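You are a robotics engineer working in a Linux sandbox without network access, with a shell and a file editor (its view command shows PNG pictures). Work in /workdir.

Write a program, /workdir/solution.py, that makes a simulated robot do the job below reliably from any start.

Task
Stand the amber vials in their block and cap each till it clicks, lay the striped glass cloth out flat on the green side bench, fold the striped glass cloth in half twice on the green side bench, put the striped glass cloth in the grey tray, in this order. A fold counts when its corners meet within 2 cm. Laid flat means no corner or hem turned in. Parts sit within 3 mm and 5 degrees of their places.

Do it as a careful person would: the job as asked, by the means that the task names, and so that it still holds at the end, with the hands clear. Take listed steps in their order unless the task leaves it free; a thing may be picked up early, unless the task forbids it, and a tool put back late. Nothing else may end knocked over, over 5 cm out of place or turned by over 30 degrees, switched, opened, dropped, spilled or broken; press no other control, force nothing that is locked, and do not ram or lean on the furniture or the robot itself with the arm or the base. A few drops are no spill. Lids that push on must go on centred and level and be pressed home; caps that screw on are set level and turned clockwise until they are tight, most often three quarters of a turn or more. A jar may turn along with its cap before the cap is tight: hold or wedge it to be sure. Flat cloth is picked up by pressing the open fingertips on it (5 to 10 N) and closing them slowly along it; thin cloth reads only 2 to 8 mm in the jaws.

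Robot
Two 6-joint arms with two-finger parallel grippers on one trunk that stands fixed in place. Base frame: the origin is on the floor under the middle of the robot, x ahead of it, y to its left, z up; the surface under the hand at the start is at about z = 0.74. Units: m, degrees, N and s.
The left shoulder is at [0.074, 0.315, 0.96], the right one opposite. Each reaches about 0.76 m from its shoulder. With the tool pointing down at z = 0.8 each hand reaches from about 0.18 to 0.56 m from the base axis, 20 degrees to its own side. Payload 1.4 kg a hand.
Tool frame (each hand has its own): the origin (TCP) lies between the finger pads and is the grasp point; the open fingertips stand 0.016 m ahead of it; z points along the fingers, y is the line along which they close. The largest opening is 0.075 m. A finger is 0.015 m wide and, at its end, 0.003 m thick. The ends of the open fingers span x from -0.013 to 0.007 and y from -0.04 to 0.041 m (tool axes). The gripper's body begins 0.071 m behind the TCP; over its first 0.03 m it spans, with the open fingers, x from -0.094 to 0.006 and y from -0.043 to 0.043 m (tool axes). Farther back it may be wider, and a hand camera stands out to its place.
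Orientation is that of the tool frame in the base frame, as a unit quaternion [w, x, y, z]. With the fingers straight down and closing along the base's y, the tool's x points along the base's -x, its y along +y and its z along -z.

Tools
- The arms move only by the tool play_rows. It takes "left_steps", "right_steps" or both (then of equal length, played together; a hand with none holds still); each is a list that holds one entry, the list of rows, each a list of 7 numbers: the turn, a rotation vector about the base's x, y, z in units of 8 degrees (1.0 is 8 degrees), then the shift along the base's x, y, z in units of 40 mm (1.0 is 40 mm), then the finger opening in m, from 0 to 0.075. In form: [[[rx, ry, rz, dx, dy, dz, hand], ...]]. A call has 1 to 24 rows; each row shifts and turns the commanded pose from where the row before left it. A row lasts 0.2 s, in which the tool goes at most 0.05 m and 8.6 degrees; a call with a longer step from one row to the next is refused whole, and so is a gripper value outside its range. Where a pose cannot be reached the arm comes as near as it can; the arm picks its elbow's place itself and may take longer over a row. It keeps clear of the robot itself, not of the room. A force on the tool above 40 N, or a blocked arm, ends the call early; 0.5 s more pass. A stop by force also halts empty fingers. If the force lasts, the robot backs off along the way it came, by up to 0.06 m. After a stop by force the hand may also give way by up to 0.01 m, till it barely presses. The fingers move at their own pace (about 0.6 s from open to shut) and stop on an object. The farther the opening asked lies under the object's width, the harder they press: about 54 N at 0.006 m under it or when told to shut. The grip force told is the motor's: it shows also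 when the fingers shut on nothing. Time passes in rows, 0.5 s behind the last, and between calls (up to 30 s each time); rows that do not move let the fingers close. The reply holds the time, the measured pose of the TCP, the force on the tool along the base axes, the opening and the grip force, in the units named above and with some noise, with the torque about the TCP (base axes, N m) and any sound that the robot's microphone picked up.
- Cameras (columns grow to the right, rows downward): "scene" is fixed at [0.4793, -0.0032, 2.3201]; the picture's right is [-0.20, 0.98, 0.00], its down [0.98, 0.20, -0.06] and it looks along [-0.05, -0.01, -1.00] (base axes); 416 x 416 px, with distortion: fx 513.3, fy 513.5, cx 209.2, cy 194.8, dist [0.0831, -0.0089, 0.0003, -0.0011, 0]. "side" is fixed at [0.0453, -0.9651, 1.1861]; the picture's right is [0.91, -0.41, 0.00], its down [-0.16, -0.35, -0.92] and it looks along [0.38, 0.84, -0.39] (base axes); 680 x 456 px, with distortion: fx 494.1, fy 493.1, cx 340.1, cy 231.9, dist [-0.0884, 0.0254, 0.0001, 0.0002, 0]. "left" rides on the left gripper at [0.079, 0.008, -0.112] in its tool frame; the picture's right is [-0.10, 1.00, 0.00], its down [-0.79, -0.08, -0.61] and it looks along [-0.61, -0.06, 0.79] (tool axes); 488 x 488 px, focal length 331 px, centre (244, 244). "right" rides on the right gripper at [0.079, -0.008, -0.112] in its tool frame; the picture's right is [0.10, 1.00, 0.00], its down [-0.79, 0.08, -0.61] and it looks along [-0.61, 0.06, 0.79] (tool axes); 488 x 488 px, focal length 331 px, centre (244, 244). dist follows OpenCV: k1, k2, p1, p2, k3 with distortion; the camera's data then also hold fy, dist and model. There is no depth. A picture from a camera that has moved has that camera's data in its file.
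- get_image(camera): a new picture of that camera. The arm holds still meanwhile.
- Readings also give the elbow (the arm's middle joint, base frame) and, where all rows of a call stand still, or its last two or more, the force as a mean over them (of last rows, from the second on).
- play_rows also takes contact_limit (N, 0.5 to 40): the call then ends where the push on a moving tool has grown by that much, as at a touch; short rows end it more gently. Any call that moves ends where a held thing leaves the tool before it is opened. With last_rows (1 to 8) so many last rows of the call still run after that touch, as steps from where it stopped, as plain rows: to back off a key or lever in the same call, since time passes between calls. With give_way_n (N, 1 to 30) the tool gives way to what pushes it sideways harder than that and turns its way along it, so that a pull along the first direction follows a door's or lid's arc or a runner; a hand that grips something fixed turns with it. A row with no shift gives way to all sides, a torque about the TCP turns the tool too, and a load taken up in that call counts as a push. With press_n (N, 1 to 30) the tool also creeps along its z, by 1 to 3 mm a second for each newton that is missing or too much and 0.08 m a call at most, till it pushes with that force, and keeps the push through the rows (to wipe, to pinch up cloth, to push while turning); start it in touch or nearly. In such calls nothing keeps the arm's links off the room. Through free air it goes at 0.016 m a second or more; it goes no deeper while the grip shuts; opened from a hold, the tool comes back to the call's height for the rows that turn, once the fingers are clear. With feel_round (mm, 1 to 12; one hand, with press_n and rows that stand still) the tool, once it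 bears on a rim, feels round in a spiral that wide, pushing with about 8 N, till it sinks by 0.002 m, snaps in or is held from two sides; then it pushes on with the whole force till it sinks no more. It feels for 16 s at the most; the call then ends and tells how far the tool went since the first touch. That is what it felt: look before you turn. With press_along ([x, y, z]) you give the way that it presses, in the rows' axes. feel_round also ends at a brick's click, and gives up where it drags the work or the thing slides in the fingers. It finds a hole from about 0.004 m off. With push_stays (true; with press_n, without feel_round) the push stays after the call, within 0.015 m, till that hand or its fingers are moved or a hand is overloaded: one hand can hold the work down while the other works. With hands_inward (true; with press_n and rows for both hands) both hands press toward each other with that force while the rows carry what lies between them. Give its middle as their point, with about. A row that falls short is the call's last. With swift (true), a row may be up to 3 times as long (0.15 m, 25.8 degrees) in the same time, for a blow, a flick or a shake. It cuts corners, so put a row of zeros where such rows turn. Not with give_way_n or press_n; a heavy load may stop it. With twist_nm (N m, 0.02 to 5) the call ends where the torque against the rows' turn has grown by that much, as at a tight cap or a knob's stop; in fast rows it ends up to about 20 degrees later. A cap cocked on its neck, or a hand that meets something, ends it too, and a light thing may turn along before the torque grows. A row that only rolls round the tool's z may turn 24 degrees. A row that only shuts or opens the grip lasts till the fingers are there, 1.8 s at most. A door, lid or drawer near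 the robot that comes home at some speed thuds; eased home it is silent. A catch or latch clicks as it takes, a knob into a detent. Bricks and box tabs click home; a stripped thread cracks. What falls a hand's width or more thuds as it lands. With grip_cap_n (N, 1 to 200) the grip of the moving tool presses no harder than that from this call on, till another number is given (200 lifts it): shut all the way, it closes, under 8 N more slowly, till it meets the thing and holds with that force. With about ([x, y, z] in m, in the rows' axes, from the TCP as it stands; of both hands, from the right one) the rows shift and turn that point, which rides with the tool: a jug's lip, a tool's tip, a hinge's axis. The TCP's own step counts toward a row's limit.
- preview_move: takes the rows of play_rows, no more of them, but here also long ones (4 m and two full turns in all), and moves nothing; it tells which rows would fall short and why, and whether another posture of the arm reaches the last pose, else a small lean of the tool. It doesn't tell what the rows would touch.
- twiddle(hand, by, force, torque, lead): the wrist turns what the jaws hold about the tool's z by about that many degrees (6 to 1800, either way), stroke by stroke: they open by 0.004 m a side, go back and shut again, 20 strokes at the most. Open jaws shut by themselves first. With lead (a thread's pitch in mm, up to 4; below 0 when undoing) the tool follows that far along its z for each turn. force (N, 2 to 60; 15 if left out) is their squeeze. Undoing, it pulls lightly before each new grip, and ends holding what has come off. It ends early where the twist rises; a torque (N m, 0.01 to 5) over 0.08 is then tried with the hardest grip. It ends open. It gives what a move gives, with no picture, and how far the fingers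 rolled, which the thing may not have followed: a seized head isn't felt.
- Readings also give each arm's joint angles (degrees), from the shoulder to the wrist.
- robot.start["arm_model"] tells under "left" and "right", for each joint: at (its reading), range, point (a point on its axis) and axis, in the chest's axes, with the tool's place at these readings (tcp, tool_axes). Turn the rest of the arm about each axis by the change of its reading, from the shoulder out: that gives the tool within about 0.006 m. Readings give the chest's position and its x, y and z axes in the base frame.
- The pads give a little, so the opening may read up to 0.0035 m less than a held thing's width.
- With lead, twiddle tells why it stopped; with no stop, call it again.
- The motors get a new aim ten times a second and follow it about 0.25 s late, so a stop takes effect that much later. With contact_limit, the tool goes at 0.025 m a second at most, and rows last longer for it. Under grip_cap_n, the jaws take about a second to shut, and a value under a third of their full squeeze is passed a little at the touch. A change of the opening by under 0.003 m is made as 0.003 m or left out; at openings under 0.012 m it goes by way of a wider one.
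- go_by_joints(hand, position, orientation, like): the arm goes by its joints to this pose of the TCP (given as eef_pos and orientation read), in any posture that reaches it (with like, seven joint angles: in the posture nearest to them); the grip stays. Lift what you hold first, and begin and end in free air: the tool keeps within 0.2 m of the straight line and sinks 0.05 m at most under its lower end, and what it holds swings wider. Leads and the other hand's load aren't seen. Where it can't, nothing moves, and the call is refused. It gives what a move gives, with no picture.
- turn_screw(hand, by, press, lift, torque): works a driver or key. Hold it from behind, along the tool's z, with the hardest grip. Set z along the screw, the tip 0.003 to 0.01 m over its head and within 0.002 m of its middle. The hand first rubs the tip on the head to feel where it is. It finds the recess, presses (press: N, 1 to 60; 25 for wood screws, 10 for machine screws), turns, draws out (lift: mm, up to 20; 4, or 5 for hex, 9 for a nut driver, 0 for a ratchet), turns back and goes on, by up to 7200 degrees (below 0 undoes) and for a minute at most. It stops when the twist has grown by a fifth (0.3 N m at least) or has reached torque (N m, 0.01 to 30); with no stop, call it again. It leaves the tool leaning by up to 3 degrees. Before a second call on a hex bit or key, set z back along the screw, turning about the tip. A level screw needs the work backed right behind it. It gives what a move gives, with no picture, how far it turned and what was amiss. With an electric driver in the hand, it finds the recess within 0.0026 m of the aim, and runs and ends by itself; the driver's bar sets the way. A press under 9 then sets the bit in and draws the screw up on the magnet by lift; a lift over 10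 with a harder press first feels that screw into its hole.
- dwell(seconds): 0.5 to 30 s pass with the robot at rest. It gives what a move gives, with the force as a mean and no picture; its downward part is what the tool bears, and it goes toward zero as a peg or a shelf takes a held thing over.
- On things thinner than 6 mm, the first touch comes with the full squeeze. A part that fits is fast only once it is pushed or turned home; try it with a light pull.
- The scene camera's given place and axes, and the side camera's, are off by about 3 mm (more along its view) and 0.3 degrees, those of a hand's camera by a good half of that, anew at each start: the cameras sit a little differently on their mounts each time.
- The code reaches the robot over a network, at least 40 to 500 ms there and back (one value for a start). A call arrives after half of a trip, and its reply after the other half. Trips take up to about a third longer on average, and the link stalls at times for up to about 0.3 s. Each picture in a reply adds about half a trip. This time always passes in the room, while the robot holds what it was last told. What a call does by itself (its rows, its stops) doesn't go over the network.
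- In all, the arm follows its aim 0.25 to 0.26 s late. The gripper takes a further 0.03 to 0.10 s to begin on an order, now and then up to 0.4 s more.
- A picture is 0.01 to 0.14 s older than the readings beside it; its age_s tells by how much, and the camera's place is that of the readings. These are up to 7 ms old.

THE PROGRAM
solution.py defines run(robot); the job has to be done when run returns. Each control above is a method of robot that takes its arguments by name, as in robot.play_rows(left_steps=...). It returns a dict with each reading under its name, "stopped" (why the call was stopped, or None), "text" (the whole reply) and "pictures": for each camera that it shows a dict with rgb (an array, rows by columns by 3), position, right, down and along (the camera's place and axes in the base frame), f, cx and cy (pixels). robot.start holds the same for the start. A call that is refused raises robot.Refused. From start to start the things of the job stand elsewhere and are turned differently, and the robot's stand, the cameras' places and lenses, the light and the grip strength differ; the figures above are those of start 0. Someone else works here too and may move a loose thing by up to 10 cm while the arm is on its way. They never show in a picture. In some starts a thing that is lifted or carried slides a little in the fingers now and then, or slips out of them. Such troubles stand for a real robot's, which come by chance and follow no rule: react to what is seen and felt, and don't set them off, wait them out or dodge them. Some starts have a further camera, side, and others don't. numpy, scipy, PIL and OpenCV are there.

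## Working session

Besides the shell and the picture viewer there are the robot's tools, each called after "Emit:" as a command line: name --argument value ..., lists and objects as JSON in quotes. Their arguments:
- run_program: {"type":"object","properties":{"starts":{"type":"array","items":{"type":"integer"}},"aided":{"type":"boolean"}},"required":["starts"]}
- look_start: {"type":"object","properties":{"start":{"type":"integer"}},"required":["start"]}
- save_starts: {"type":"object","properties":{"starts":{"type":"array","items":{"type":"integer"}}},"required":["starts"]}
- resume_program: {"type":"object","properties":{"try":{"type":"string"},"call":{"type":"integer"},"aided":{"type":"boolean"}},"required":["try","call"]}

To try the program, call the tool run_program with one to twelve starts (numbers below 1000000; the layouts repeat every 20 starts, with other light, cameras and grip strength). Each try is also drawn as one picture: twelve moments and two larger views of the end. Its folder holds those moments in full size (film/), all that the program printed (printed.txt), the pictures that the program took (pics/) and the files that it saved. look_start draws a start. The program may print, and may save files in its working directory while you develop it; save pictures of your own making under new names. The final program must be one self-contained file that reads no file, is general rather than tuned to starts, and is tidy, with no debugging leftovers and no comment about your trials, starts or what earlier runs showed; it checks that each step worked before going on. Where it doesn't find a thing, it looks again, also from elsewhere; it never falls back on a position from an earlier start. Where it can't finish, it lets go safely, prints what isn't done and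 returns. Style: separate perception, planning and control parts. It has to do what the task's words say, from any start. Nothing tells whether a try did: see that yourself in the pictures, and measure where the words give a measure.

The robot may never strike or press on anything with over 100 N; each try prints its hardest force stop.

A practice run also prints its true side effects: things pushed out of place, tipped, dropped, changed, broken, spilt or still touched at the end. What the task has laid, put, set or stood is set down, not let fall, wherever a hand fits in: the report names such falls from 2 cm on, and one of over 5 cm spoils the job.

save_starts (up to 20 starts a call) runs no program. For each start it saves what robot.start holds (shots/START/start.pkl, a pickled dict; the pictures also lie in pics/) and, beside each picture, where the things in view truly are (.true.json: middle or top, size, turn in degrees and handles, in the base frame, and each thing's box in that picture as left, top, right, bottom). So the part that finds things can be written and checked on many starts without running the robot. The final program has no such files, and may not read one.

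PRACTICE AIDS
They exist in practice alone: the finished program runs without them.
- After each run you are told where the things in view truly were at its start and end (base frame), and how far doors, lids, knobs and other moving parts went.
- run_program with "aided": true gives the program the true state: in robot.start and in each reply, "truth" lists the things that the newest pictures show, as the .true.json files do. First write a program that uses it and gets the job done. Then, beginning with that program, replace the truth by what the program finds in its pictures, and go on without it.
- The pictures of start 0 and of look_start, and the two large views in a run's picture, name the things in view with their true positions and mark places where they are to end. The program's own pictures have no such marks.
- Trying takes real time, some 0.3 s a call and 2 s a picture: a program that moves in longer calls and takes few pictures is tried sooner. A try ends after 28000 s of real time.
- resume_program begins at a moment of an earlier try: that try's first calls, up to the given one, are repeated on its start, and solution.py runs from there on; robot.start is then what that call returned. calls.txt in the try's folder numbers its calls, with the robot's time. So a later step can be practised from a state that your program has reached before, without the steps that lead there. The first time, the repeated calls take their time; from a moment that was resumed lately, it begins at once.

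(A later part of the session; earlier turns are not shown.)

```bash
cd /workdir; cat src/e_job.py; cat dev/e34.py; cat dev/r1.txt; cat dev/dry.py
```

```text
# =====================================================================================================
# The job: getting to know the bench
# =====================================================================================================

CRUISE = BENCH_Z + 0.085


class Workplace:
    """The arms, and what is known of the bench."""

    def __init__(self, robot):
        self.arms = Arms(robot)
        self.models, self.survey, self.fixed_views = self.arms.model, None, []
        self.fixed_cameras = [name for name in ("scene", "side") if name in robot.start["pictures"]]

    def look(self, poses):
        poses = {hand: pose for hand, pose in poses.items() if pose is not None}
        if poses:
            self.arms.through([poses], speed=0.22)
        return [self.arms.picture(hand) for hand in poses]

    def lookouts(self, outward=45, heading=45):
        return {hand: lookout(self.models[hand], outward, heading) for hand in HANDS}

    def find_landmarks(self, survey):
        views = self.fixed_views = [self.arms.picture(name) for name in self.fixed_cameras]
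        for edge in map(find_bench_edge, views):
            if survey.bench.pose is None and edge is not None:
                survey.bench.put((edge, 0.0, 0.0))
        for mark, shape in ((survey.block, (BLOCK_SIZE, BLOCK_TOP, range(-30, 31, 10))),
                            (survey.tray, (TRAY_SIZE, TRAY_TOP - 0.01, range(-45, 46, 5)))):
            (score, pose), view = max(((find_box(view, *shape), view) for view in views), key=lambda match: match[0][0])
            if mark.pose is None and score > 0.6:
                mark.put(pose)
                mark.follow(view, (3, 2))
                mark.put(mark.pose)

    def take_survey(self):
        """Finds the landmarks, and the arms' errors from pictures of them. Tells whether all pictures agree."""
        survey = Survey(self.models)
        for outward, heading in ((45, 45), (0, 0), (-25, -35), (80, 80)):
            if outward < 80 or len(survey.landmarks()) < 3:
                survey.views += self.look(self.lookouts(outward, heading))
            if len(survey.landmarks()) < 3:
                self.find_landmarks(survey)
        if len(survey.landmarks()) < 3:
            return False
        block, tray, close = at_height(survey.block.pose, BLOCK_TOP), at_height(survey.tray.pose, TRAY_TOP), []
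        for turn, tilt, distance in ((0, -8, 0.26), (50, 5, 0.25), (0, 30, 0.28), (-50, 5, 0.25), (0, 5, 0.33)):
            close += self.look({"left": gaze(self.models["left"], block, distance, turn, tilt),
                                "right": gaze(self.models["right"], tray, distance + 0.13, -turn, tilt, 140)})
        survey.views += close
        for hand in HANDS:
            self.models[hand].errors[:] = ArmModel.USUAL
            survey.tips[hand] = find_fingertips(survey.views_of(hand))
            survey.align_wrist(hand)
        survey.adjust((18, 14, 10, 10, 6, 4, 3))
        survey.ends = find_bench_ends(survey.views + self.fixed_views, survey.bench.pose[0])
        self.survey, self.arms.goal = survey, {hand: self.arms.pose(hand) for hand in HANDS}
        shares = [(survey.block if view.model is self.models["left"] else survey.tray).agreement(view) for view in close]
        note("survey", np.round(shares, 2), survey.block.pose, survey.tray.pose, survey.bench.pose[0], survey.ends)
        return min(shares) > 0.3

    def calibrate(self):
        if not any(self.take_survey() for _ in range(3)) and self.survey is None:
            raise Trouble("the bench, the block or the tray was not found")
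        self.arms.through([{"right": self.lookouts()["right"]}])


# =====================================================================================================
# The job: vials and caps
# =====================================================================================================

HOLE_FLOOR, CAP_OVERLAP = BLOCK_TOP - 0.016, 0.010
HOLES = range(4)


class VialWork:
    """Stands the vials in the block and caps them."""

    def __init__(self, place):
        self.arms, self.survey, self.block = place.arms, place.survey, place.survey.block
        self.hand, self.model, self.parts = "left", place.models["left"], Parts(place.survey)
        self.filled, self.unclicked, self.held = {VIAL: set(), CAP: set()}, set(), None
        self.heap = heap_posts(self.survey.views + place.fixed_views, self.survey)
        for view in self.survey.views:
            self.parts.notice(view)

    def seat(self, kind, number):
        """Where the foot of a part is to end."""
        z = HOLE_FLOOR + (VIAL.height - CAP_OVERLAP if kind is CAP else 0.0)
        return self.block.placed(at_height(hole_centres()[number], z))

    def room(self, but=None):
        slab = self.block.placed([(x, y, 0) for x in np.linspace(-0.019, 0.019, 4) for y in np.linspace(-0.079, 0.079, 14)])
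        posts = [(x, y, 0.009, BLOCK_TOP) for x, y, _ in slab] + self.heap + self.parts.posts(but)
        posts += [(x, y, 0.008, TRAY_TOP) for x, y, _ in self.survey.tray.placed(rectangle(TRAY_SIZE, 0, 0.02, 0)[0])]
        posts += [(*self.seat(kind, number)[:2], kind.radius, self.seat(kind, number)[2] + kind.height)
                  for kind, numbers in self.filled.items() for number in numbers if number != but]
        return Room(posts, self.survey)

    def across(self):
        return float(np.degrees(self.block.pose[2]))

    def travel(self, p, R, jaws=None, grip=None):
        """Goes up, over and down to a pose, high enough for the hand and what it holds."""
        arms, hand = self.arms, self.hand
        (start, axes), cloud = arms.goal[hand], hand_cloud(self.model, OPEN)
        cloud = cloud if grip is None else np.vstack([cloud, grip.foot])
        height = CRUISE - min((cloud @ R[2]).min(), (cloud @ axes[2]).min())
        jaws = arms.jaws[hand] if jaws is None else jaws
        stations = [(at_height(start, height), axes)] if start[2] < height - 0.002 else []
        stations += [(at_height(p, max(p[2], height)), R, jaws)] + ([(p, R, jaws)] if p[2] < height else [])
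        if arms.through([{hand: station} for station in stations], speed=0.18):
            raise Trouble("the hand was stopped on its way")
        if grip is not None and arms.opening(hand) < 0.01:
            raise Trouble("the %s was lost" % grip.kind.name)

    def look_at(self, target, distance=0.33, turn=0.0, grip=None):
        pose = gaze(self.model, target, distance, turn, 10)
        if pose is not None:
            self.travel(*pose, OPEN if grip is None else None, grip)
        return self.arms.picture(self.hand)

    def hunt(self):
        """Looks round the block until all parts that are still wanted are known."""
        wanted = {kind: len(HOLES) - len(numbers) for kind, numbers in self.filled.items()}
        if all(len(self.parts.of(kind)) >= count for kind, count in wanted.items()):
            return
        scene, centre = self.arms.picture("scene"), at_height(self.block.pose, BENCH_Z)
        hints = [foot for kind in wanted for foot in self.parts.search(scene, kind)]
        places = [centre + (x, y, 0) for x, y in ((0.2, 0.15), (0.2, -0.15), (0, -0.3), (-0.1, -0.1), (-0.1, 0.12), (0.05, 0.28))]
        for number, target in enumerate(hints + places):
            if all(len(self.parts.of(kind)) >= count for kind, count in wanted.items()):
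                return
            if number >= len(hints) or all(norm(target - part.foot) > 0.025 for part in self.parts.items):
                self.parts.notice(self.look_at(target))

    def track_block(self, view):
        """Follows the block in a hand camera's picture. Tells whether it is still about where it was."""
        before, clear = (self.block.pose, self.block.rise), view.clear.copy()
        for number in self.filled[VIAL]:
            view.hide(VIAL.hull(self.seat(VIAL, number) + 0.004 * UP), 5)
        share, view.clear = self.block.follow(view, (8, 5, 3, 2), rise=0.001), clear
        note("  block", (self.block.pose - before[0]) * 1e3, "rise %.1f" % (self.block.rise * 1e3), "%.2f" % share)
        if share <= 0.55:
            self.block.pose, self.block.rise = before
        return share > 0.55

    def find_block(self, grip=None):
        """Looks for the block afresh."""
        before = self.block.pose
        for turn in (0, 45, -45):
            view = self.look_at(at_height(self.block.pose, BLOCK_TOP), 0.36, turn, grip)
            score, pose = find_box(view, BLOCK_SIZE, BLOCK_TOP, np.degrees(before[2]) + np.arange(-80, 91, 5))
            self.block.pose = pose if score > 0.5 else before
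            if self.track_block(view):
                return
        self.block.pose = before
        raise Trouble("the block was not found")

    def take(self, part, grip, heading):
        arms, hand, kind = self.arms, self.hand, part.kind
        note("take", kind.name, part.foot, "tilt %d heading %d" % (grip.tilt, heading))
        planned = part.foot
        self.travel(*grip.pose(part.foot + (CRUISE - BENCH_Z - grip.kind.height / 2) * UP, heading), OPEN)
        view = arms.picture(hand, border=4)
        if part not in self.parts.notice(view):
            self.parts.items = [other for other in self.parts.items if other is not part]
            dbg(view, [(kind, part.foot, UP)], 'gone')
            raise Trouble("the %s is not where it was" % kind.name)
        if norm(part.foot - planned) > 0.008:
            raise Trouble("the %s has moved" % kind.name)
        p, R = grip.pose(part.foot, heading)
        arms.move(hand, p + (0.04 if kind is VIAL else 0.025) * UP, R, grip.wide, speed=0.1)
        arms.settle(hand, within=0.002)
        stopped = arms.move(hand, p + 0.004 * UP, speed=0.05)
        view = arms.picture(hand, border=2)
        foot, _, share = kind.fit(view, at_height(part.foot, BENCH_Z), spread=(0.004, 0.004, 0.0007, 0.001), reaches=(10, 6, 3, 2))
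        note("  low", (part.foot - planned) * 1e3, (foot - part.foot) * 1e3, "%.2f" % share, truth_near(foot))
        if stopped or share < 0.4 or arms.pose(hand)[0][2] > p[2] + 0.011:
            dbg(view, [(kind, foot, UP)], 'low')
            raise Trouble("the fingers did not get round the %s" % kind.name)
        arms.move(hand, *grip.pose(foot, heading), speed=0.03)
        arms.settle(hand, within=0.0012)
        p, R = arms.pose(hand)
        arms.hold({hand: 2 * kind.radius - 0.008}, rows=2)
        arms.hold({hand: 0.0})
        self.parts.items.remove(part)
        if abs(arms.opening(hand) + 0.001 - 2 * kind.radius) > 0.003:
            raise Trouble("the fingers did not close on the %s" % kind.name)
        grip.foot, self.held = R.T @ (foot - p) * (1, 0, 1), grip

    def let_go(self, grip):
        self.arms.relax(self.hand)
        self.arms.hold({self.hand: grip.loose}, rows=2)
        self.held = None
        self.arms.shift(self.hand, (0.03 if grip.kind is VIAL else 0.02) * UP, speed=0.05)

    def set_aside(self, grip):
        """Stands the held part on a free spot of the bench."""
        spot = free_spot(self.model, grip, self.room())
        if spot is None:
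            raise Trouble("there is no room for the " + grip.kind.name)
        foot, heading = spot
        note("aside", foot, heading)
        self.travel(*grip.pose(foot + 0.02 * UP, heading), grip=grip)
        grip.see(self.arms.picture(self.hand, border=2))
        self.arms.move(self.hand, *grip.pose(foot + 0.006 * UP, heading), speed=0.04)
        self.arms.move(self.hand, *grip.pose(foot - 0.004 * UP, heading), speed=0.02)
        self.let_go(grip)
        self.parts.items.append(Part(grip.kind, foot, 0.3))

    def fetch(self, kind, number):
        """Picks up the nearest loose part for this hole. One that takes a steep hand is first brought nearer."""
        self.hunt()
        if not self.parts.of(kind):
            raise Trouble("no %s was found" % kind.name)
        part = min(self.parts.of(kind), key=lambda part: self.model.distance(part.foot))
        room, seat = self.room(part), self.seat(kind, number)
        cost, grip, heading = plan_pick(self.model, kind, part.foot, room, seat, self.across())
        easy = plan_pick(self.model, kind, seat, self.room(number), None, None)[1]
        if grip is None or easy is not None and grip.tilt > max(20, easy.tilt + 10):
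            cost, grip, heading = plan_pick(self.model, kind, part.foot, room, None, None)
            if grip is None:
                raise Trouble("a %s is out of reach" % kind.name)
            self.take(part, grip, heading)
            self.set_aside(grip)
            return None
        self.take(part, grip, heading)
        return grip

    def line_up(self, grip, number):
        """Brings the held part close over its seat. Gives the seat as it is seen from there, and the heading."""
        arms, hand, kind = self.arms, self.hand, grip.kind
        seat, heights = self.seat(kind, number), [0.06, 0.024] if kind is VIAL else [0.042, 0.026]
        for attempt in range(7):
            cost, heading = grip.best_heading(self.model, seat, grip.loose, self.room(number), self.across())
            if cost > 9:
                break
            pose = grip.pose(seat + heights[0] * UP, heading)
            if len(heights) > 1:
                self.travel(*pose, grip=grip)
            elif arms.move(hand, *pose, speed=0.06) or arms.settle(hand):
                raise Trouble("the hand was stopped over the block")
            view = arms.picture(hand, border=2)
            if not grip.see(view):
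                dbg(view, [(kind, *grip.placed(view.tool))], 'unseen')
                break
            found = self.track_block(view)
            dbg(view, [(kind, *grip.placed(view.tool))], 'up', self.block)
            if not found:
                self.find_block(grip)
                seat, heights = self.seat(kind, number), [0.06, heights[-1]]
                continue
            seat = self.seat(kind, number)
            if kind is CAP:
                foot, _, share = VIAL.fit(view, self.seat(VIAL, number), spread=(0.001, 0.001, 0.0005, 0.001), above=0.025)
                note("  mouth", (foot - self.seat(VIAL, number)) * 1e3, "%.2f" % share)
                seat = at_height(foot, seat[2])
            foot, axis = grip.placed(view.tool)
            note("  miss", (foot - seat) * 1e3)
            if len(heights) == 1 and norm((foot - seat)[:2]) < 0.0012 + 0.0003 * attempt and axis[2] > np.cos(0.03):
                return seat, heading
            heights = heights[-1:]
        raise Trouble("the %s could not be lined up" % kind.name)

    def height(self, grip, seat):
        return grip.placed(self.arms.pose(self.hand))[0][2] - seat[2]

    def lower(self, grip, number, entered):
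        """Lowers the held part till it is less than this high over its seat, feeling for the way in."""
        arms, hand = self.arms, self.hand
        for offset in (0.0, -0.0015, 0.0015):
            seat, heading = self.line_up(grip, number)
            seat = seat + offset * direction(heading)
< truncated lines 279-291 >
...4)
        raise Trouble("the %s did not go in" % grip.kind.name)

    def press_till_click(self, most):
        """Presses down harder and harder. Tells whether the cap clicked."""
        arms, hand = self.arms, self.hand
        z, force, clicked = arms.pose(hand)[0][2], 0.0, False
        while not clicked and force < most and arms.pose(hand)[0][2] > z - 0.008:
            stopped, force = arms.push({hand: -4.0 * UP}, rows=3), force + 4.0
            clicked = "snap" in arms.heard or "click" in arms.heard
            if stopped:
                return clicked
        note("  pressed", force, clicked, (arms.pose(hand)[0][2] - z) * 1e3, arms.force(hand))
        return clicked

    def thumb(self, number, heading, tilt):
        """Presses a cap home with the shut fingertips."""
        arms, hand, R = self.arms, self.hand, tool_axes(heading, tilt)
        p = self.seat(CAP, number) + CAP.height * UP - R @ vec(0.005 * np.sign(tilt), 0, 0.016)
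        arms.hold({hand: 0.006}, rows=3)
        arms.move(hand, p + 0.008 * UP, R, speed=0.04)
        arms.settle(hand)
        arms.move(hand, p - 0.001 * UP, R, speed=0.02)
        clicked = self.press_till_click(32)
        arms.relax(hand)
        arms.shift(hand, 0.02 * UP, speed=0.05)
        return clicked

    def place(self, kind, number):
        grip = self.fetch(kind, number)
        if grip is None:
            return
        self.lower(grip, number, 0.0125 if kind is VIAL else 0.0065)
        clicked = kind is VIAL or self.press_till_click(24)
        self.let_go(grip)
        self.filled[kind].add(number)
        if not clicked and not self.thumb(number, bearing(-self.arms.goal[self.hand][1][:, 0]), grip.tilt):
            self.unclicked.add(number)

    def recover(self):
        """After a step that did not work: stands what is held on the bench, and lifts the hand."""
        arms, hand = self.arms, self.hand
        if self.held is not None and arms.opening(hand) > 0.01:
            self.set_aside(self.held)
        self.held = None
        arms.hold({hand: max(arms.jaws[hand], 0.04)}, rows=2)
        p, R = arms.pose(hand)
        arms.move(hand, at_height(p, max(p[2], CRUISE + 0.02)), R, speed=0.08)

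    def inspect(self, kind):
        """Checks in pictures that the holes have this part; those that have not count as empty again."""
        missing = set(self.filled[kind])
        for turn in (0, 35, -35):
            self.find_block()
            centre = at_height(self.block.pose, BLOCK_TOP)
            view = self.look_at(centre, 0.24, self.across() - self.model.radial(centre) + turn)
            self.track_block(view)
            for number in sorted(missing):
                seat = self.seat(kind, number)
                foot, _, share = kind.fit(view, seat, spread=(0.001, 0.001, 0.002, 0.001), above=0.018 if kind is VIAL else -1.0)
                note("inspect", kind.name, number, (foot - seat) * 1e3, "%.2f" % share)
                if share > 0.5 and norm(foot - seat) < 0.0035:
                    missing.remove(number)
            if not missing:
                break
        self.filled[kind] -= missing

    def waiting(self, kind):
        return sorted((set(HOLES) if kind is VIAL else self.filled[VIAL]) - self.filled[kind])

    def run(self):
        for kind in (VIAL, CAP):
            for _ in range(18):
                if not self.waiting(kind):
                    break
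                try:
                    self.place(kind, self.waiting(kind)[0])
                    if not self.waiting(kind):
                        self.inspect(kind)
                except Trouble as trouble:
                    note("TROUBLE", trouble, self.arms.opening(self.hand))
                    dbg(self.arms.picture(self.hand), [], 'trouble')
                    self.recover()
import traceback
class Late(Exception): pass
def now(): return [l[2]['t'] for l in _R[0].log if l[2].get('t') is not None][-1]
LIMIT=[760]
def vary(tag,g):
    if tag in ('fold_lengthwise','fold_across','brush','stow'): return note({'fold_across':'FOLD 2','brush':'BRUSH','stow':'STOW'}.get(tag,'FOLD 1'))
    if now()>LIMIT[0]: raise Late()
    if tag=='iron': return note('IRON',g)
    note('V',tag,dict(side=int(g.side),merit=round(float(g.merit),1),m=[round(float(t.match),2) for t in g.tips.values()]))
def tell_quad(q): note('Q %.2f'%q.seen.area,np.round(q.sides*1e3),np.round(q.matches,2),'%.0f %.0f'%(q.bulge*1e3,q.dent*1e3),'flat' if q.is_flat(.8) else '')
_done=SpreadPlan.is_done
def is_done(self,quad):
    _done(self,quad); return quad.is_flat(np.interp(self.open_looks,(1,3,5),(.75,.6,.2))) or quad.is_open() and (now()>LIMIT[0]-60 or self.open_looks>5)
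SpreadPlan.is_done=is_done
_stow=ClothWork.stow; N=[0]
_good=ClothWork.is_good
def is_good(self,quad,times):
    r=_good(self,quad,times)
    if times==2 and not self.is_stowed(quad):
        N[0]+=1
        return r and N[0]==1 and START%3==0
    return r
ClothWork.is_good=is_good
def go(R):
    W=Workplace(R); W.calibrate()
    V=VialWork(W); V.run(); note("VIALS",V.filled,V.unclicked,now()); LIMIT[0]=min(now()+740,1180)
    C=ClothWork(W); C.TIME_ALLOWED=1e5; C.SLACK=(4.0,9.0); crashes=0
    try:
        while now()<LIMIT[0]-120:
            note('CYCLE',now())
            try: C.attempt(C.work_through)
            except Late: raise
            except Exception:
                note('CRASH',traceback.format_exc()); crashes+=1
                if crashes>3: break
                C.let_go()
            note('DONE',[int(v) for v in C.done.values()])
    except Late: pass
def resume(R):
    global START
    now=R.start; START=min(CAL,key=lambda k:abs(CAL[k]['t']-now['t'])); c=CAL[START]; note('START',START,now['t'])
    R.start=c['start']; W=Workplace(R); A=W.arms; A.reading=now
    for h in HANDS: W.models[h].errors[:]=c['errors'][h]
    S=W.survey=Survey(W.models); S.bench.put(c['bench']); S.block.put(c['block']); S.tray.put(c['tray']); S.ends=c['ends']
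    A.relax(*HANDS); return ClothWork(W)
def ear(q):
    n=int(np.argmin(q.matches)); across,along,opposite=q.corners[[3-n,n^1,n^2]]
    ideal,outward=across+along-opposite,unit(unit(across-opposite)+unit(along-opposite)); inside=ideal-.1*outward
    rim=inside+q.seen.span(inside,outward)[1]*outward; note('EAR',n,np.round(rim*1e3),'h %.0f'%((ideal-rim)@outward*1e3)); return n,rim,outward
def track(a):
    for i in range(a,_R[0].n+1):
        c=[t for t in _R[0].log[i][2].get('truth',[]) or [] if 'cloth' in t['name']]
        if c and _R[0].log[i][0]=='play_rows': C=np.array(c[0]['own_corners']); note('   ',i,np.round(C[[1,3]]*1e3).astype(int).tolist(),int(578-1e3*norm(C[1]-C[3])))
def side_view(C,hand,point,tag,turn=0):
    pose=gaze(C.models[hand],point,.2,turn,35,130)
    if pose is not None:
        C.tips.go({hand:pose}); cv2.imwrite('v%04d_%s.jpg'%(_R[0].n,tag),C.arms.picture(hand).rgb[:,:,::-1])
def rub_in(C,rim,outward,N=10.,length=.04,inside=0.):
    hand=C.nearer_hand(rim); C.tips.park(other(hand))
    for turn in (0,15,-15,30,-30):
        s=Stroke(C.models[hand],C.room(),rim+(.003-inside)*outward,direction(bearing(outward)+turn))
        if s.place is not None: break
    a=_R[0].n; mark_places({hand:s.place}); C.tips.hover({hand:s.place},.012); C.tips.rub({hand:s.place},.012,.012,N,-length*s.way); track(a)
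def edge_pass(C,q):
    P=SpreadPlan(C.models,False); g,pl=P.choose(q,C.room()); note('V',g.side,[round(t.match,2) for t in g.tips.values()]); a=_R[0].n
    C.attempt(C.spread_by,g,pl,P.wide); track(a)
def tell_quad(q): note('Q %.2f'%q.seen.area,np.round(q.sides*1e3),np.round(q.matches,2))
# kinematic dry run of the cloth primitives with a painted cloth
exec(open('/workdir/dev/rp.py').read())
import json,traceback
def truth(*a): pass
def tell(*a): pass
def show(*a): pass
def mark_places(*a): pass
exec(open('/workdir/dev/keep.py').read())
def gap(P,o): return keep(M,P)
def vary(*a): pass
def closed(*a): pass
def closeup(*a): pass
def hanging(*a): pass
LENGTHS=[]
CC=[0]
if os.environ.get('NOTE'):
    def note(*a):
        if a[0].strip()==os.environ['NOTE']: print(*a[1:],end='; ')
CAL=pickle.load(open('/workdir/runs/016_start4/cal.pkl','rb'))
class Bot:
    class Refused(Exception): pass
    def __init__(s):
        s.start=CAL['start']; s.r=dict(s.start); s.r['t']=0; s.M={h:ArmModel(s.start,h) for h in HANDS}; s.poly=None; s.W=None; s.bad=[]; s.taut=.55; globals()['M']=s.M; s.gap=(999,''); s.trunk=(999,''); s.lean=0
    def play_rows(s,**k):
        r=s.r=dict(s.r,stopped=None,text=''); tr={}
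        for h in HANDS:
            if h+'_steps' not in k: continue
            tr[h]=[]
            w,x,y,z=r[h+'_orientation']; Rm=Rotation.from_quat([x,y,z,w]).as_matrix(); p=np.array(r[h+'_eef_pos'])
            for row in k[h+'_steps'][0]:
                p=p+np.array(row[3:6])*.04; Rm=rot(np.radians(np.array(row[:3])*8))@Rm
                tr[h].append((p,Rm))
                if s.M[h].solve(p,Rm)[1]<-.3: s.bad.append((h,np.round(p,2).tolist(),round(s.M[h].solve(p,Rm)[1],1)))
            x,y,z,w=Rotation.from_matrix(Rm).as_quat(); r[h+'_orientation']=[w,x,y,z]; r[h+'_eef_pos']=p; r[h+'_opening']=max(row[6],.004)
        n=len(next(iter(tr.values())))
        for i in list(range(0,n,2))+[n-1]:
            P={h:tr[h][i] if h in tr else (np.array(r[h+'_eef_pos']),Rotation.from_quat(np.roll(r[h+'_orientation'],-1)).as_matrix()) for h in HANDS}
            g=gap(P,max(r['left_opening'],r['right_opening'])); who='@'+'/'.join('%s%d'%(f.name[:4],f.lineno) for f in traceback.extract_stack() if 'e_ucloth' in f.filename)[-16:]+':%d/%d'%(i,n)
            s.gap=min(s.gap,(g[0],g[1]+who))
            for p,Rm in P.values():
                b=p-.245*Rm[:,2]; s.trunk=min(s.trunk,(int(1e3*np.hypot(b[0],max(abs(b[1])-.08,0))),who)); s.lean=max(s.lean,int(np.degrees(np.arccos(-Rm[2,2]))))
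        r['t']+=.2*len(next(v for n,v in k.items() if 'steps' in n)[0])+.8
        return r
    def go_by_joints(s,**k): return s.r
    def get_image(s,camera):
        if camera=='scene': return dict(s.r,pictures={camera:dict(rgb=np.full((416,416,3),(110,150,118),np.uint8),position=(.48,0,2.3),right=(0,1,0),down=(1,0,0),along=(0,0,-1),f=513,cx=208,cy=208)})
        A=s.W.arms; m=A.model[camera]; p,Rm=A.read(camera); ax=Rm@m.seat[1]
        pic=dict(rgb=np.full((488,488,3),(110,150,118),np.uint8),position=p+Rm@m.seat[0],right=ax[:,0],down=ax[:,1],along=ax[:,2],f=331,cx=244,cy=244)
        v=HandView(pic,m,.075); (c,sx,sy,psi)=s.poly
        P=v.on_plane(np.stack(np.meshgrid(np.arange(488),np.arange(488)),-1),.742)-c; P=P@rot([0,0,np.radians(psi)]); ins=(abs(P[...,0])<sx/2)&(abs(P[...,1])<sy/2)
        pic['rgb'][ins]=(200,190,180); pic['rgb'][ins&((P[...,0]+sx/2)%.056<.009)]=(160,50,45)
        return dict(s.r,pictures={camera:pic})
def setup(k):
    T=json.load(open(glob.glob('/workdir/shots/%d/**/*scene*.true.json'%k,recursive=True)[0])); T=T if isinstance(T,list) else T.get('things',T)
    g=lambda n:[t for t in T if n in t['name']][-1]; c=lambda t:np.array(t.get('centre',t.get('top')))
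    B=Bot(); W=B.W=Workplace(B); S=W.survey=Survey(W.models); b,t=g('block'),g('tray')
    turn=lambda t:np.radians(([v for n,v in t.items() if 'turn' in n or 'yaw' in n][0]+90+90)%180-90)
    S.bench.put((c(b)[0]-.2,0,0)); S.block.put((*c(b)[:2],turn(b))); S.tray.put((*c(t)[:2],turn(t))); S.ends=(c(b)[1]-1.06,c(b)[1]+.32)
    Mover.find=lambda s:None
    return B,W,ClothWork(W)
def attempt(B,name,f):
    B.bad=[]; t=B.r['t']; B.gap=(999,''); B.trunk=(999,''); B.lean=0
    try: f(); res=''
    except Trouble as e: res='TROUBLE %s'%e
    except Exception: res=traceback.format_exc()[-600:]
    return ' %s %ds g%d%s t%d%s l%d %s%s'%(name,B.r['t']-t,*(B.gap if B.gap[0]<12 else (B.gap[0],'')),*(B.trunk if B.trunk[0]<195 else (B.trunk[0],'')),B.lean,res,B.bad[:1] or '')
FLIP=[False]
def tell_quad(q): pass
def vial_gap(B,W):
    return 0
if __name__=='__main__':
  for k in [int(a) for a in sys.argv[1:]]:
    B,W,C=setup(k); out=[]; CC[0]=C
    def lookq(c,sx,sy,psi=0,y=None): B.poly=(c,sx,sy,psi); return C.look(y and "left")
    ap=C.tips.apart; C.tips.apart=lambda:min(ap(),B.taut)
    def act(kind,c,sx,sy,taut=9,side=0):
        m=lookq(c,sx,sy).seen; B.taut=taut
        G=single_grasps(m,W.models) if kind=='hang' else [g for g in edge_grasps(m) if g.side==side]
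        if kind=='deep':
            for g in G: g.tips['left'].match=.3
        P=SpreadPlan(W.models,False); P.wide=.045; ch=P.best_of(G,C.room())
        if ch is None: raise Trouble('no grasp %d'%len(G))
        if kind=='hang': B.poly=(vec(.43,0,BENCH_Z),.1,.2,0)
        C.hang(*ch,.045) if kind=='hang' else C.spread_by(*ch,.045); B.taut=9
    out.append(attempt(B,'room',C.make_room))
    def apex(self,held):
        t=copy.copy(self.tips[0]) if self.found() else Tip.__new__(Tip); t.point=held+.46*direction(-55); t.long=direction(125); t.short=direction(-145); t.inward=unit(t.long+t.short); t.match=.9; B.taut=.43; return t
    ClothMap.end_of_upper_hem=apex
    if not os.environ.get('FOLDS'):
        for y in (.1,-.1): out.append(attempt(B,'hang',lambda:act('hang',C.spot(y,y),.18,.25,.55)))
        for n in (1,-1): out.append(attempt(B,'edge%d'%n,lambda:act('edge',C.spot(),.336,.474,.43,n)))
        def unf(c,sx,sy):
            P=SpreadPlan(W.models,True); g,pl=P.choose(lookq(c,sx,sy),C.room()); assert P.wide<.04; B.taut=.43 if len(pl)>1 else .55; LENGTHS[:]=[.555]
            C.hang(g,pl,P.wide) if len(pl)==1 else C.spread_by(g,pl,P.wide); B.taut=9
        out.append(attempt(B,'unf1',lambda:unf(C.crease+(.07,0,0),.168,.474))); out.append(attempt(B,'unf2',lambda:unf(C.crease+(.07,.118,0),.174,.237)))
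        q=lookq(C.spot(),.336,.474)
        for n in range(4): out.append(attempt(B,'tw%d'%n,lambda:C.smooth_corner(*q.true_corner(n))))
    out.append(attempt(B,'f1',lambda:C.fold_lengthwise(lookq(C.spot(),.336,.474),0)))
    mid=C.crease+(.07,0,0)
    if os.environ.get('TRIAL'):
        class _L: n=0
        _R=[_L]; START=1; tell=lambda *a:None; cloth_truth=lambda:(None,None); mosaic=lambda v,p:np.zeros((400,400,3),np.uint8); _v,_t,_d=vary,tell_quad,SpreadPlan.is_done
        exec(open('/workdir/dev/e33.py').read()); vary,tell_quad,SpreadPlan.is_done=_v,_t,_d; os.chdir('/tmp')
        for i in range(5): out.append(attempt(B,'\ntrial'+WAYS[0],lambda:trial(C,lookq(mid,.168,.474,0,.1))))
    out.append(attempt(B,'f2',lambda:C.fold_across(lookq(mid,.168,.474,0,.1),0)))
    out.append(attempt(B,'brush',lambda:C.brush(lookq(mid+(0,.118,0),.174,.237,0,.1),0)))
    out.append(attempt(B,'stow',lambda:C.stow(lookq(mid+(0,.118,0),.174,.237,0,.1),0)))
    out.append(attempt(B,'lookt',lambda:C.look('right')))
    out.append(attempt(B,'room2',C.make_room))
    if not os.environ.get('FOLDS'): out.append(attempt(B,'unf3',lambda:unf(at_height(W.survey.tray.pose,BENCH_Z),.237,.174)))
    out.append(attempt(B,'back',lambda:(C.put_back(C.tray),C.put_back(C.block))))
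    print(k,'edge %.2f mid %.2f'%(C.edge,C.centre[1]),'|'.join(out),flush=True)
```

```bash
cd /workdir; cat src/d_ctrl.py; sed -n 1,60p src/a_geom.py; grep -n "note(\|dbg(\|truth\|tell(\|show(\|mark_places\|tell_quad\|vary(" src/a_geom.py src/b_cam.py src/b_survey.py src/b_things.py src/c_plan.py src/d_ctrl.py
```

```text
# =====================================================================================================
# Control
# =====================================================================================================

ROW_SHIFT, ROW_TURN, ROW_TIME, ROWS_PER_CALL = 0.04, 8.0, 0.2, 24
JOINT_STIFFNESS = vec(80, 80, 80, 10, 10, 10)


class Trouble(Exception):
    """A step that did not work."""


class Friction:
    """How far an arm's joints trail their command: by an offset, and by a lag against the way each last moved."""

    def __init__(self):
        self.state = np.column_stack([np.zeros(6), np.radians([0.18, 0.8, 0.55, 0.4, 0.35, 0.3])])
        self.doubt = np.tile(np.diag(np.radians([0.3, 0.1]) ** 2), (6, 1, 1))
        self.side = np.zeros(6)

    def commands(self, at, command, path):
        """Joint commands with which joints that stand at these angles follow the path."""
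        commands = []
        for wanted in path:
            moving = np.abs(wanted - at) > np.radians(0.06)
            self.side, at = np.where(moving, np.sign(wanted - at), self.side), np.where(moving, wanted, at)
            command = np.where(moving, wanted + self.state[:, 0] + self.side * self.state[:, 1], command)
            commands.append(command)
        return commands

    def blur(self, degrees):
        self.doubt[:, 0, 0] += np.radians(degrees) ** 2

    def learn(self, trail):
        for j in np.nonzero(self.side)[0]:
            slope = vec(1, self.side[j])
            gain = self.doubt[j] @ slope / (slope @ self.doubt[j] @ slope + np.radians(0.18) ** 2)
            self.state[j] += gain * (trail[j] - slope @ self.state[j])
            self.doubt[j] += np.diag(np.radians([0.04, 0.01]) ** 2) - np.outer(gain, slope @ self.doubt[j])


class Arms:
    """Moves the two hands. All poses are true ones; the arm models turn them into the robot's own."""

    def __init__(self, robot):
        self.robot, self.reading, self.heard = robot, robot.start, ""
        self.model = {h: ArmModel(robot.start, h) for h in HANDS}
        self.friction = {h: Friction() for h in HANDS}
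        self.told = {h: self.read(h) for h in HANDS}
        self.goal = {h: self.pose(h) for h in HANDS}
        self.jaws = {h: OPEN for h in HANDS}

    def read(self, hand):
        w, x, y, z = self.reading[hand + "_orientation"]
        return np.array(self.reading[hand + "_eef_pos"], float), Rotation.from_quat([x, y, z, w]).as_matrix()

    def joints(self, hand):
        return self.model[hand].solve(*self.read(hand))[0]

    def pose(self, hand):
        return self.model[hand].pose(self.joints(hand))

    def opening(self, hand):
        return float(self.reading[hand + "_opening"])

    def force(self, hand):
        return np.array(self.reading.get(hand + "_mean force", self.reading[hand + "_force"]), float)

    def picture(self, camera, **options):
        picture = self.robot.get_image(camera=camera)["pictures"][camera]
        return HandView(picture, self.model[camera], self.opening(camera), **options) if camera in HANDS else View(picture)

    def send(self, tracks, **options):
        """Plays one commanded (position, axes, opening) per row and hand. Tells why it stopped, if it did."""
        rows, paths = {h: [] for h in tracks}, {h: [self.told[h]] for h in tracks}
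        for row in zip(*tracks.values()):
            steps = {h: (rotvec(R @ paths[h][-1][1].T), p - paths[h][-1][0]) for h, (p, R, _) in zip(tracks, row)}
            longest = max(max(np.degrees(norm(turn)) / 8.5, norm(shift) / 0.049) for turn, shift in steps.values())
            parts = int(longest) + 1
            for (hand, (turn, shift)), (_, _, jaws) in list(zip(steps.items(), row)) * parts:
                values = *np.degrees(turn) / parts / ROW_TURN, *shift / parts / ROW_SHIFT, np.clip(jaws, 0, OPEN)
                rows[hand].append([round(float(v), 6) for v in values])
                paths[hand].append((paths[hand][-1][0] + shift / parts, rot(turn / parts) @ paths[hand][-1][1]))
        count, self.heard = len(next(iter(rows.values()))), ""
        size = int(np.ceil(count / np.ceil(count / ROWS_PER_CALL)))
        for first in range(0, count, size):
            try:
                self.reading = self.robot.play_rows(**{h + "_steps": [rows[h][first:first + size]] for h in rows}, **options)
            except self.robot.Refused as refusal:
                self.relax(*rows)
                return str(refusal)
            self.heard += self.reading["text"]
            for hand in rows:
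                self.jaws[hand], self.told[hand] = rows[hand][first:first + size][-1][6], paths[hand][first:first + size + 1][-1]
            stopped = self.reading["stopped"] or next((key for key in self.reading if "out of reach" in key), None)
            if stopped:
                self.relax(*rows)
                return stopped
        return None

    def relax(self, *hands):
        """Makes the pose that a hand has got to its command and its goal, so that it no longer presses or pulls."""
        for hand in hands:
            at, self.told[hand] = self.reading, self.read(hand)
            try:
                self.reading = self.robot.go_by_joints(hand=hand, position=at[hand + "_eef_pos"],
                                                       orientation=at[hand + "_orientation"], like=at[hand + "_joint angles"])
            except self.robot.Refused:
                self.friction[hand].blur(1.0)
            self.goal[hand], self.friction[hand].side = self.pose(hand), np.zeros(6)

    def follow(self, tracks, **options):
        """Leads the hands along true (position, axes, opening) rows, allowing for the joints' friction."""
        commanded = {}
        for hand, track in tracks.items():
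            model, path = self.model[hand], [self.model[hand].joints(p, R) for p, R, _ in track]
            commands = self.friction[hand].commands(self.joints(hand), model.solve(*self.told[hand])[0], path)
            commanded[hand] = [(*model.forward(q), row[2]) for q, row in zip(commands, track)]
            self.friction[hand].blur(0.1 * min(norm(path[-1] - self.joints(hand)), 1.0))
            self.goal[hand] = track[-1][:2]
        return self.send(commanded, **options)

    def through(self, stations, speed=0.2, **options):
        """Moves through stations, each {hand: (position, axes[, opening])}; the hands arrive together."""
        return self.follow(plan_rows(self.model, self.goal, self.jaws, stations, speed), **options)

    def move(self, hand, p, R=None, jaws=None, **options):
        R = self.goal[hand][1] if R is None else R
        return self.through([{hand: (p, R, self.jaws[hand] if jaws is None else jaws)}], **options)

    def shift(self, hand, by, **options):
        return self.move(hand, self.goal[hand][0] + by, **options)

    def hold(self, jaws, rows=1, **options):
        """Keeps the commands and sets the {hand: opening}."""
        return self.send({h: [(*self.told[h], jaws[h])] * rows for h in jaws}, **options)

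    def settle(self, *hands, within=0.001, tries=2):
        """Brings hands that are in free air closer to their goals."""
        for attempt in range(tries + 1):
            tracks = {}
            for hand in hands:
                self.friction[hand].learn(self.model[hand].solve(*self.told[hand])[0] - self.joints(hand))
                (p, R), (goal, axes) = self.pose(hand), self.goal[hand]
                if norm(p - goal) > within or norm(rotvec(R @ axes.T)) > 12 * within:
                    tracks[hand] = [(goal, axes, self.jaws[hand])]
            if not tracks or attempt == tries or self.follow(tracks):
                return

    def lead(self, hand, force):
        """By how much the joints' commands must lead the joints for this force at the TCP."""
        points, axes, tcp, _ = self.model[hand].chain(self.joints(hand))
        return np.cross(axes, tcp - points) @ force / JOINT_STIFFNESS

    def push(self, forces, rows=4):
        """Adds {hand: force} to what the hands exert."""
        tracks = {}
        for hand, force in forces.items():
            model, lead = self.model[hand], self.lead(hand, force)
            told = model.solve(*self.told[hand])[0]
            tracks[hand] = [(*model.forward(told + lead * min(k / rows, 1)), self.jaws[hand]) for k in range(1, rows + 2)]
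        return self.send(tracks)

    def feel_down(self, hand, newtons):
        """Presses what is held down and feels round until it sinks."""
        if not self.hold({hand: self.jaws[hand]}, rows=2, press_n=newtons, press_along=[0, 0, -1], feel_round=5):
            self.relax(hand)
import copy
from functools import cached_property

import cv2
import numpy as np
from scipy import ndimage
from scipy.optimize import least_squares, linear_sum_assignment
from scipy.spatial.transform import Rotation

# =====================================================================================================
# Geometry and kinematics
# =====================================================================================================

HANDS = ("left", "right")
BENCH_Z = 0.74
OPEN = 0.075
UP = np.array([0.0, 0.0, 1.0])
DOWN = np.diag([-1.0, 1.0, -1.0])
MOST_ELBOW_BEND = 144.0

# The balls (x, y, z, radius in mm) round the upper arm, the forearm, the wrist and the hand that the arms keep apart.
ARM_BALLS = (((41, 0, 156, 50), (13, -1, 250, 62)),
             ((-32, 50, 21, 42), (-19, -68, 40, 20), (-56, -1, 139, 45), (-47, -51, 254, 11)),
             ((12, 0, 11, 56), (-45, -2, 70, 46)),
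             ((-25, -27, -117, 4), (-38, 4, -118, 5), (98, -11, -112, 11), (-122, 51, -59, 2), (-63, -29, -93, 16),
              (-44, -20, 25, 21)))


def vec(*values):
    return np.array(values, float)


def unit(v):
    v = np.asarray(v, float)
    return v / max(np.linalg.norm(v), 1e-12)


def unit_rows(rows):
    return rows / np.maximum(np.linalg.norm(rows, axis=1, keepdims=True), 1e-12)


def norm(v):
    return float(np.linalg.norm(v))


def at_height(p, z):
    return vec(p[0], p[1], z)


def rot(v):
    return cv2.Rodrigues(np.asarray(v, float))[0]


def rotvec(R):
    return Rotation.from_matrix(R).as_rotvec()


def wrap(degrees):
    return (degrees + 180.0) % 360.0 - 180.0

src/c_plan.py:109:        note("  held", (R.T @ (best[0] - p) - self.foot) * 1e3, "lean %.1f" % np.degrees(np.cross(axis, best[1]) @ R[:, 1]), "%.2f" % best[2])
```

```bash
cd /workdir; python3 dev/t_b1.py 034 2>&1 | cut -c1-220 | head -70; python3 dev/t_e9.py 034 2>&1 | cut -c1-260 | head -40; sed -n 275,293p src/e_job.py; grep -n "def lookout" -A8 src/c_plan.py
```

```text
544 F1:379 7,4 m1.21 nip3.9 o9.5 |F2:403 8/7 0,-2,4 3,0,6 0,0,10 -3,0,11 m0.75 z-1 z3 |BH:421 8/7 0,-2,4 3,0,6 0,0,10 -3,0,11 m0.81
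544 F1:715 33,8 m2.66 nip3.8 o7.5 |F2:742 36/33 -16,-20,3 7,5,5 2,4,23 -2,-4,27 m0.68 z1 z2 |BH:757 34/33 -17,-21,3 5,3,5 1,3,18 -1,-3,22 m0.63
545 F1:513 4,11 m0.87 nip6.5 o3.0 |F2:538 23/17 0,3,8 -9,4,9 0,-3,25 0,-11,25 m1.90 z-1 z2 |BH:553 19/14 -1,1,7 -10,2,8 1,-8,20 1,-1,21 m1.15
546 F1:460 6,10 m0.58 nip2.3 |F2:478 460/460 m29.06
546 F1:570 7,6 m0.57 nip2.3 |F2:587 462/462 m29.31
546 F1:708 15,8 m1.04 nip2.6 |F2:727 466/466 m29.19
547 F1:390 7,3 m1.25 nip2.5 |F2:408 467/467 nip3.9 o0.5 |F2:429 31/22 -3,7,1 3,3,1 3,-3,17 -3,-15,23 m1.35 z1 z-0 |BH:441 23/16 -3,6,1 2,2,1 2,-2,15 -2,-9,18 m0.89
547 F1:684 19,6 m1.44 nip2.8 |F2:702 466/466 |F2:709 466/466 nip3.5 |F2:727 468/468 m27.75
548 F1:471 5,6 m0.75 nip8.4 o5.0 |F2:495 263/263 m19.12
549 F1:612 19,32 m1.66 nip3.3 o9.0 |F2:637 53/51 9,10,1 3,-9,2 -24,-29,16 -3,9,23 m3.08 z1 z-1 |BH:653 41/32 9,9,1 3,-9,2 -3,10,20 -16,-11,27 m3.11 |SW:689 52/47 8,13,5 1,5,6 -1,-5,19 -18,-26,28 m2.25
550 F1:499 5,7 m1.01 nip3.9 o3.5 |F2:523 19/10 -5,-1,1 0,1,3 4,2,10 0,-5,19 m1.00 z-0 z3 |BH:537 18/10 -5,-1,1 0,1,3 4,2,10 0,-5,18 m1.06
550 F1:683 3,8 m0.69 nip3.1 |F2:700 459/459 m28.81
551 F1:575 34,8 m2.60 nip2.2 |F2:592 469/469 m29.81
552 F1:475 41,10 m1.32 nip4.5 o9.5 |F2:498 56/53 0,0,3 5,0,11 0,2,21 -29,-41,28 m1.08 z0 z-0 |BH:511 23/19 -1,0,3 5,0,6 1,3,13 -9,-12,20 m0.75 |SW:547 22/18 -2,0,7 4,0,9 2,1,18 -8,-13,21 m0.63
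553 F1:625 5,35 m1.79 nip3.8 o5.0 |F2:653 51/49 5,2,4 5,-2,5 -5,4,16 -23,-38,17 m2.40 z0 z1 |BH:672 39/35 3,1,1 4,-1,2 -3,5,14 -14,-28,20 m1.27
554 F1:406 9,7 m0.84 nip4.9 o10.0 |F2:432 23/21 1,0,5 6,3,9 -1,0,16 -14,-4,18 m1.00 z-1 z1 |BH:450 18/18 0,-1,5 6,0,9 -12,1,11 0,0,14 m0.90
554 F1:646 8,5 m0.89 nip6.3 o7.0 |F2:671 20/12 0,3,2 9,0,2 0,-9,16 0,0,20 m0.90 z1 z2 |BH:686 19/12 0,2,2 9,0,2 -1,-8,17 0,0,19 m0.87
555 F1:432 7,8 m0.51 nip7.0 o4.0 |F2:455 237/237 m19.87
555 F1:668 24,12 m1.21 nip4.3 o8.0 |F2:692 32/24 7,3,1 -17,7,3 -5,-4,23 5,-3,25 m0.81 z-0 z1 |BH:704 25/21 -15,5,1 4,1,2 4,-1,16 -4,-2,16 m0.81
034 544 1 Hn1 | H. E. Ef69^ if70^ if72^ Ef68^ if72^ if75^ | 
034 547 1 Hf11 Ef2 | H. H. E. Ef95^ if91^ | 
034 549 3 H. E. En67^ En98_ in98_ in98_ En84_ in82_ | 
034 551 1 Hf57_ Ef43_ if42_ if41_ Ef75^ if65^ | E. E. H. 
034 552 1 Hn49_ in32_ in30_ En25_ in26_ in25_ | H. H. 
034 552 3 Hf42^ if29^ if27^ Ef7 if7 if8 | H. H. 
034 553 3 H. En57^ in53^ in48^ En41^ in39^ in41^ | 
034 555 0 Hf12 Ef0 | H. En8 En57_ En32_ | 
034 555 1 Hn4 En4 | H. Ef36 Ef39_ Ef29_ | 
034 555 3 Hf4 Ef0 | H. En66_ En39_ En19 | 
        arms, hand = self.arms, self.hand
        for offset in (0.0, -0.0015, 0.0015):
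            seat, heading = self.line_up(grip, number)
            seat = seat + offset * direction(heading)
            arms.move(hand, *grip.pose(seat + (entered - 0.004) * UP, heading), speed=0.02)
            note("  down %.1f" % (self.height(grip, seat) * 1e3))
            if self.height(grip, seat) < entered:
                arms.move(hand, *grip.pose(seat - 0.003 * UP, heading), speed=0.02)
            if self.height(grip, seat) > 0.005 and arms.opening(hand) > 0.01:
                arms.feel_down(hand, 6)
            note("  IN %.1f" % (self.height(grip, seat) * 1e3))
            if arms.opening(hand) < 0.01:
                raise Trouble("the %s was lost" % grip.kind.name)
            if self.height(grip, seat) < 0.005:
                return
            arms.relax(hand)
            arms.shift(hand, 0.015 * UP, speed=0.04)
        raise Trouble("the %s did not go in" % grip.kind.name)

39:def lookout(model, outward, heading):
40-    """A high pose near the arm's base, turned this many degrees to the arm's own side."""
41-    side = np.sign(model.base[1])
42-    return at_height(model.base, 1.0) + 0.22 * direction(side * outward), tool_axes(side * heading, 5)
43-
44-
45-def gaze(model, target, distance, turn=0.0, tilt=0.0, row=120):
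46-    """A pose from which the hand camera sees the target clear of the fingers, as near to the wishes as the arm gets."""
47-    sight = model.seat[1] @ unit([0, (row - 244) / 331, 1])
```

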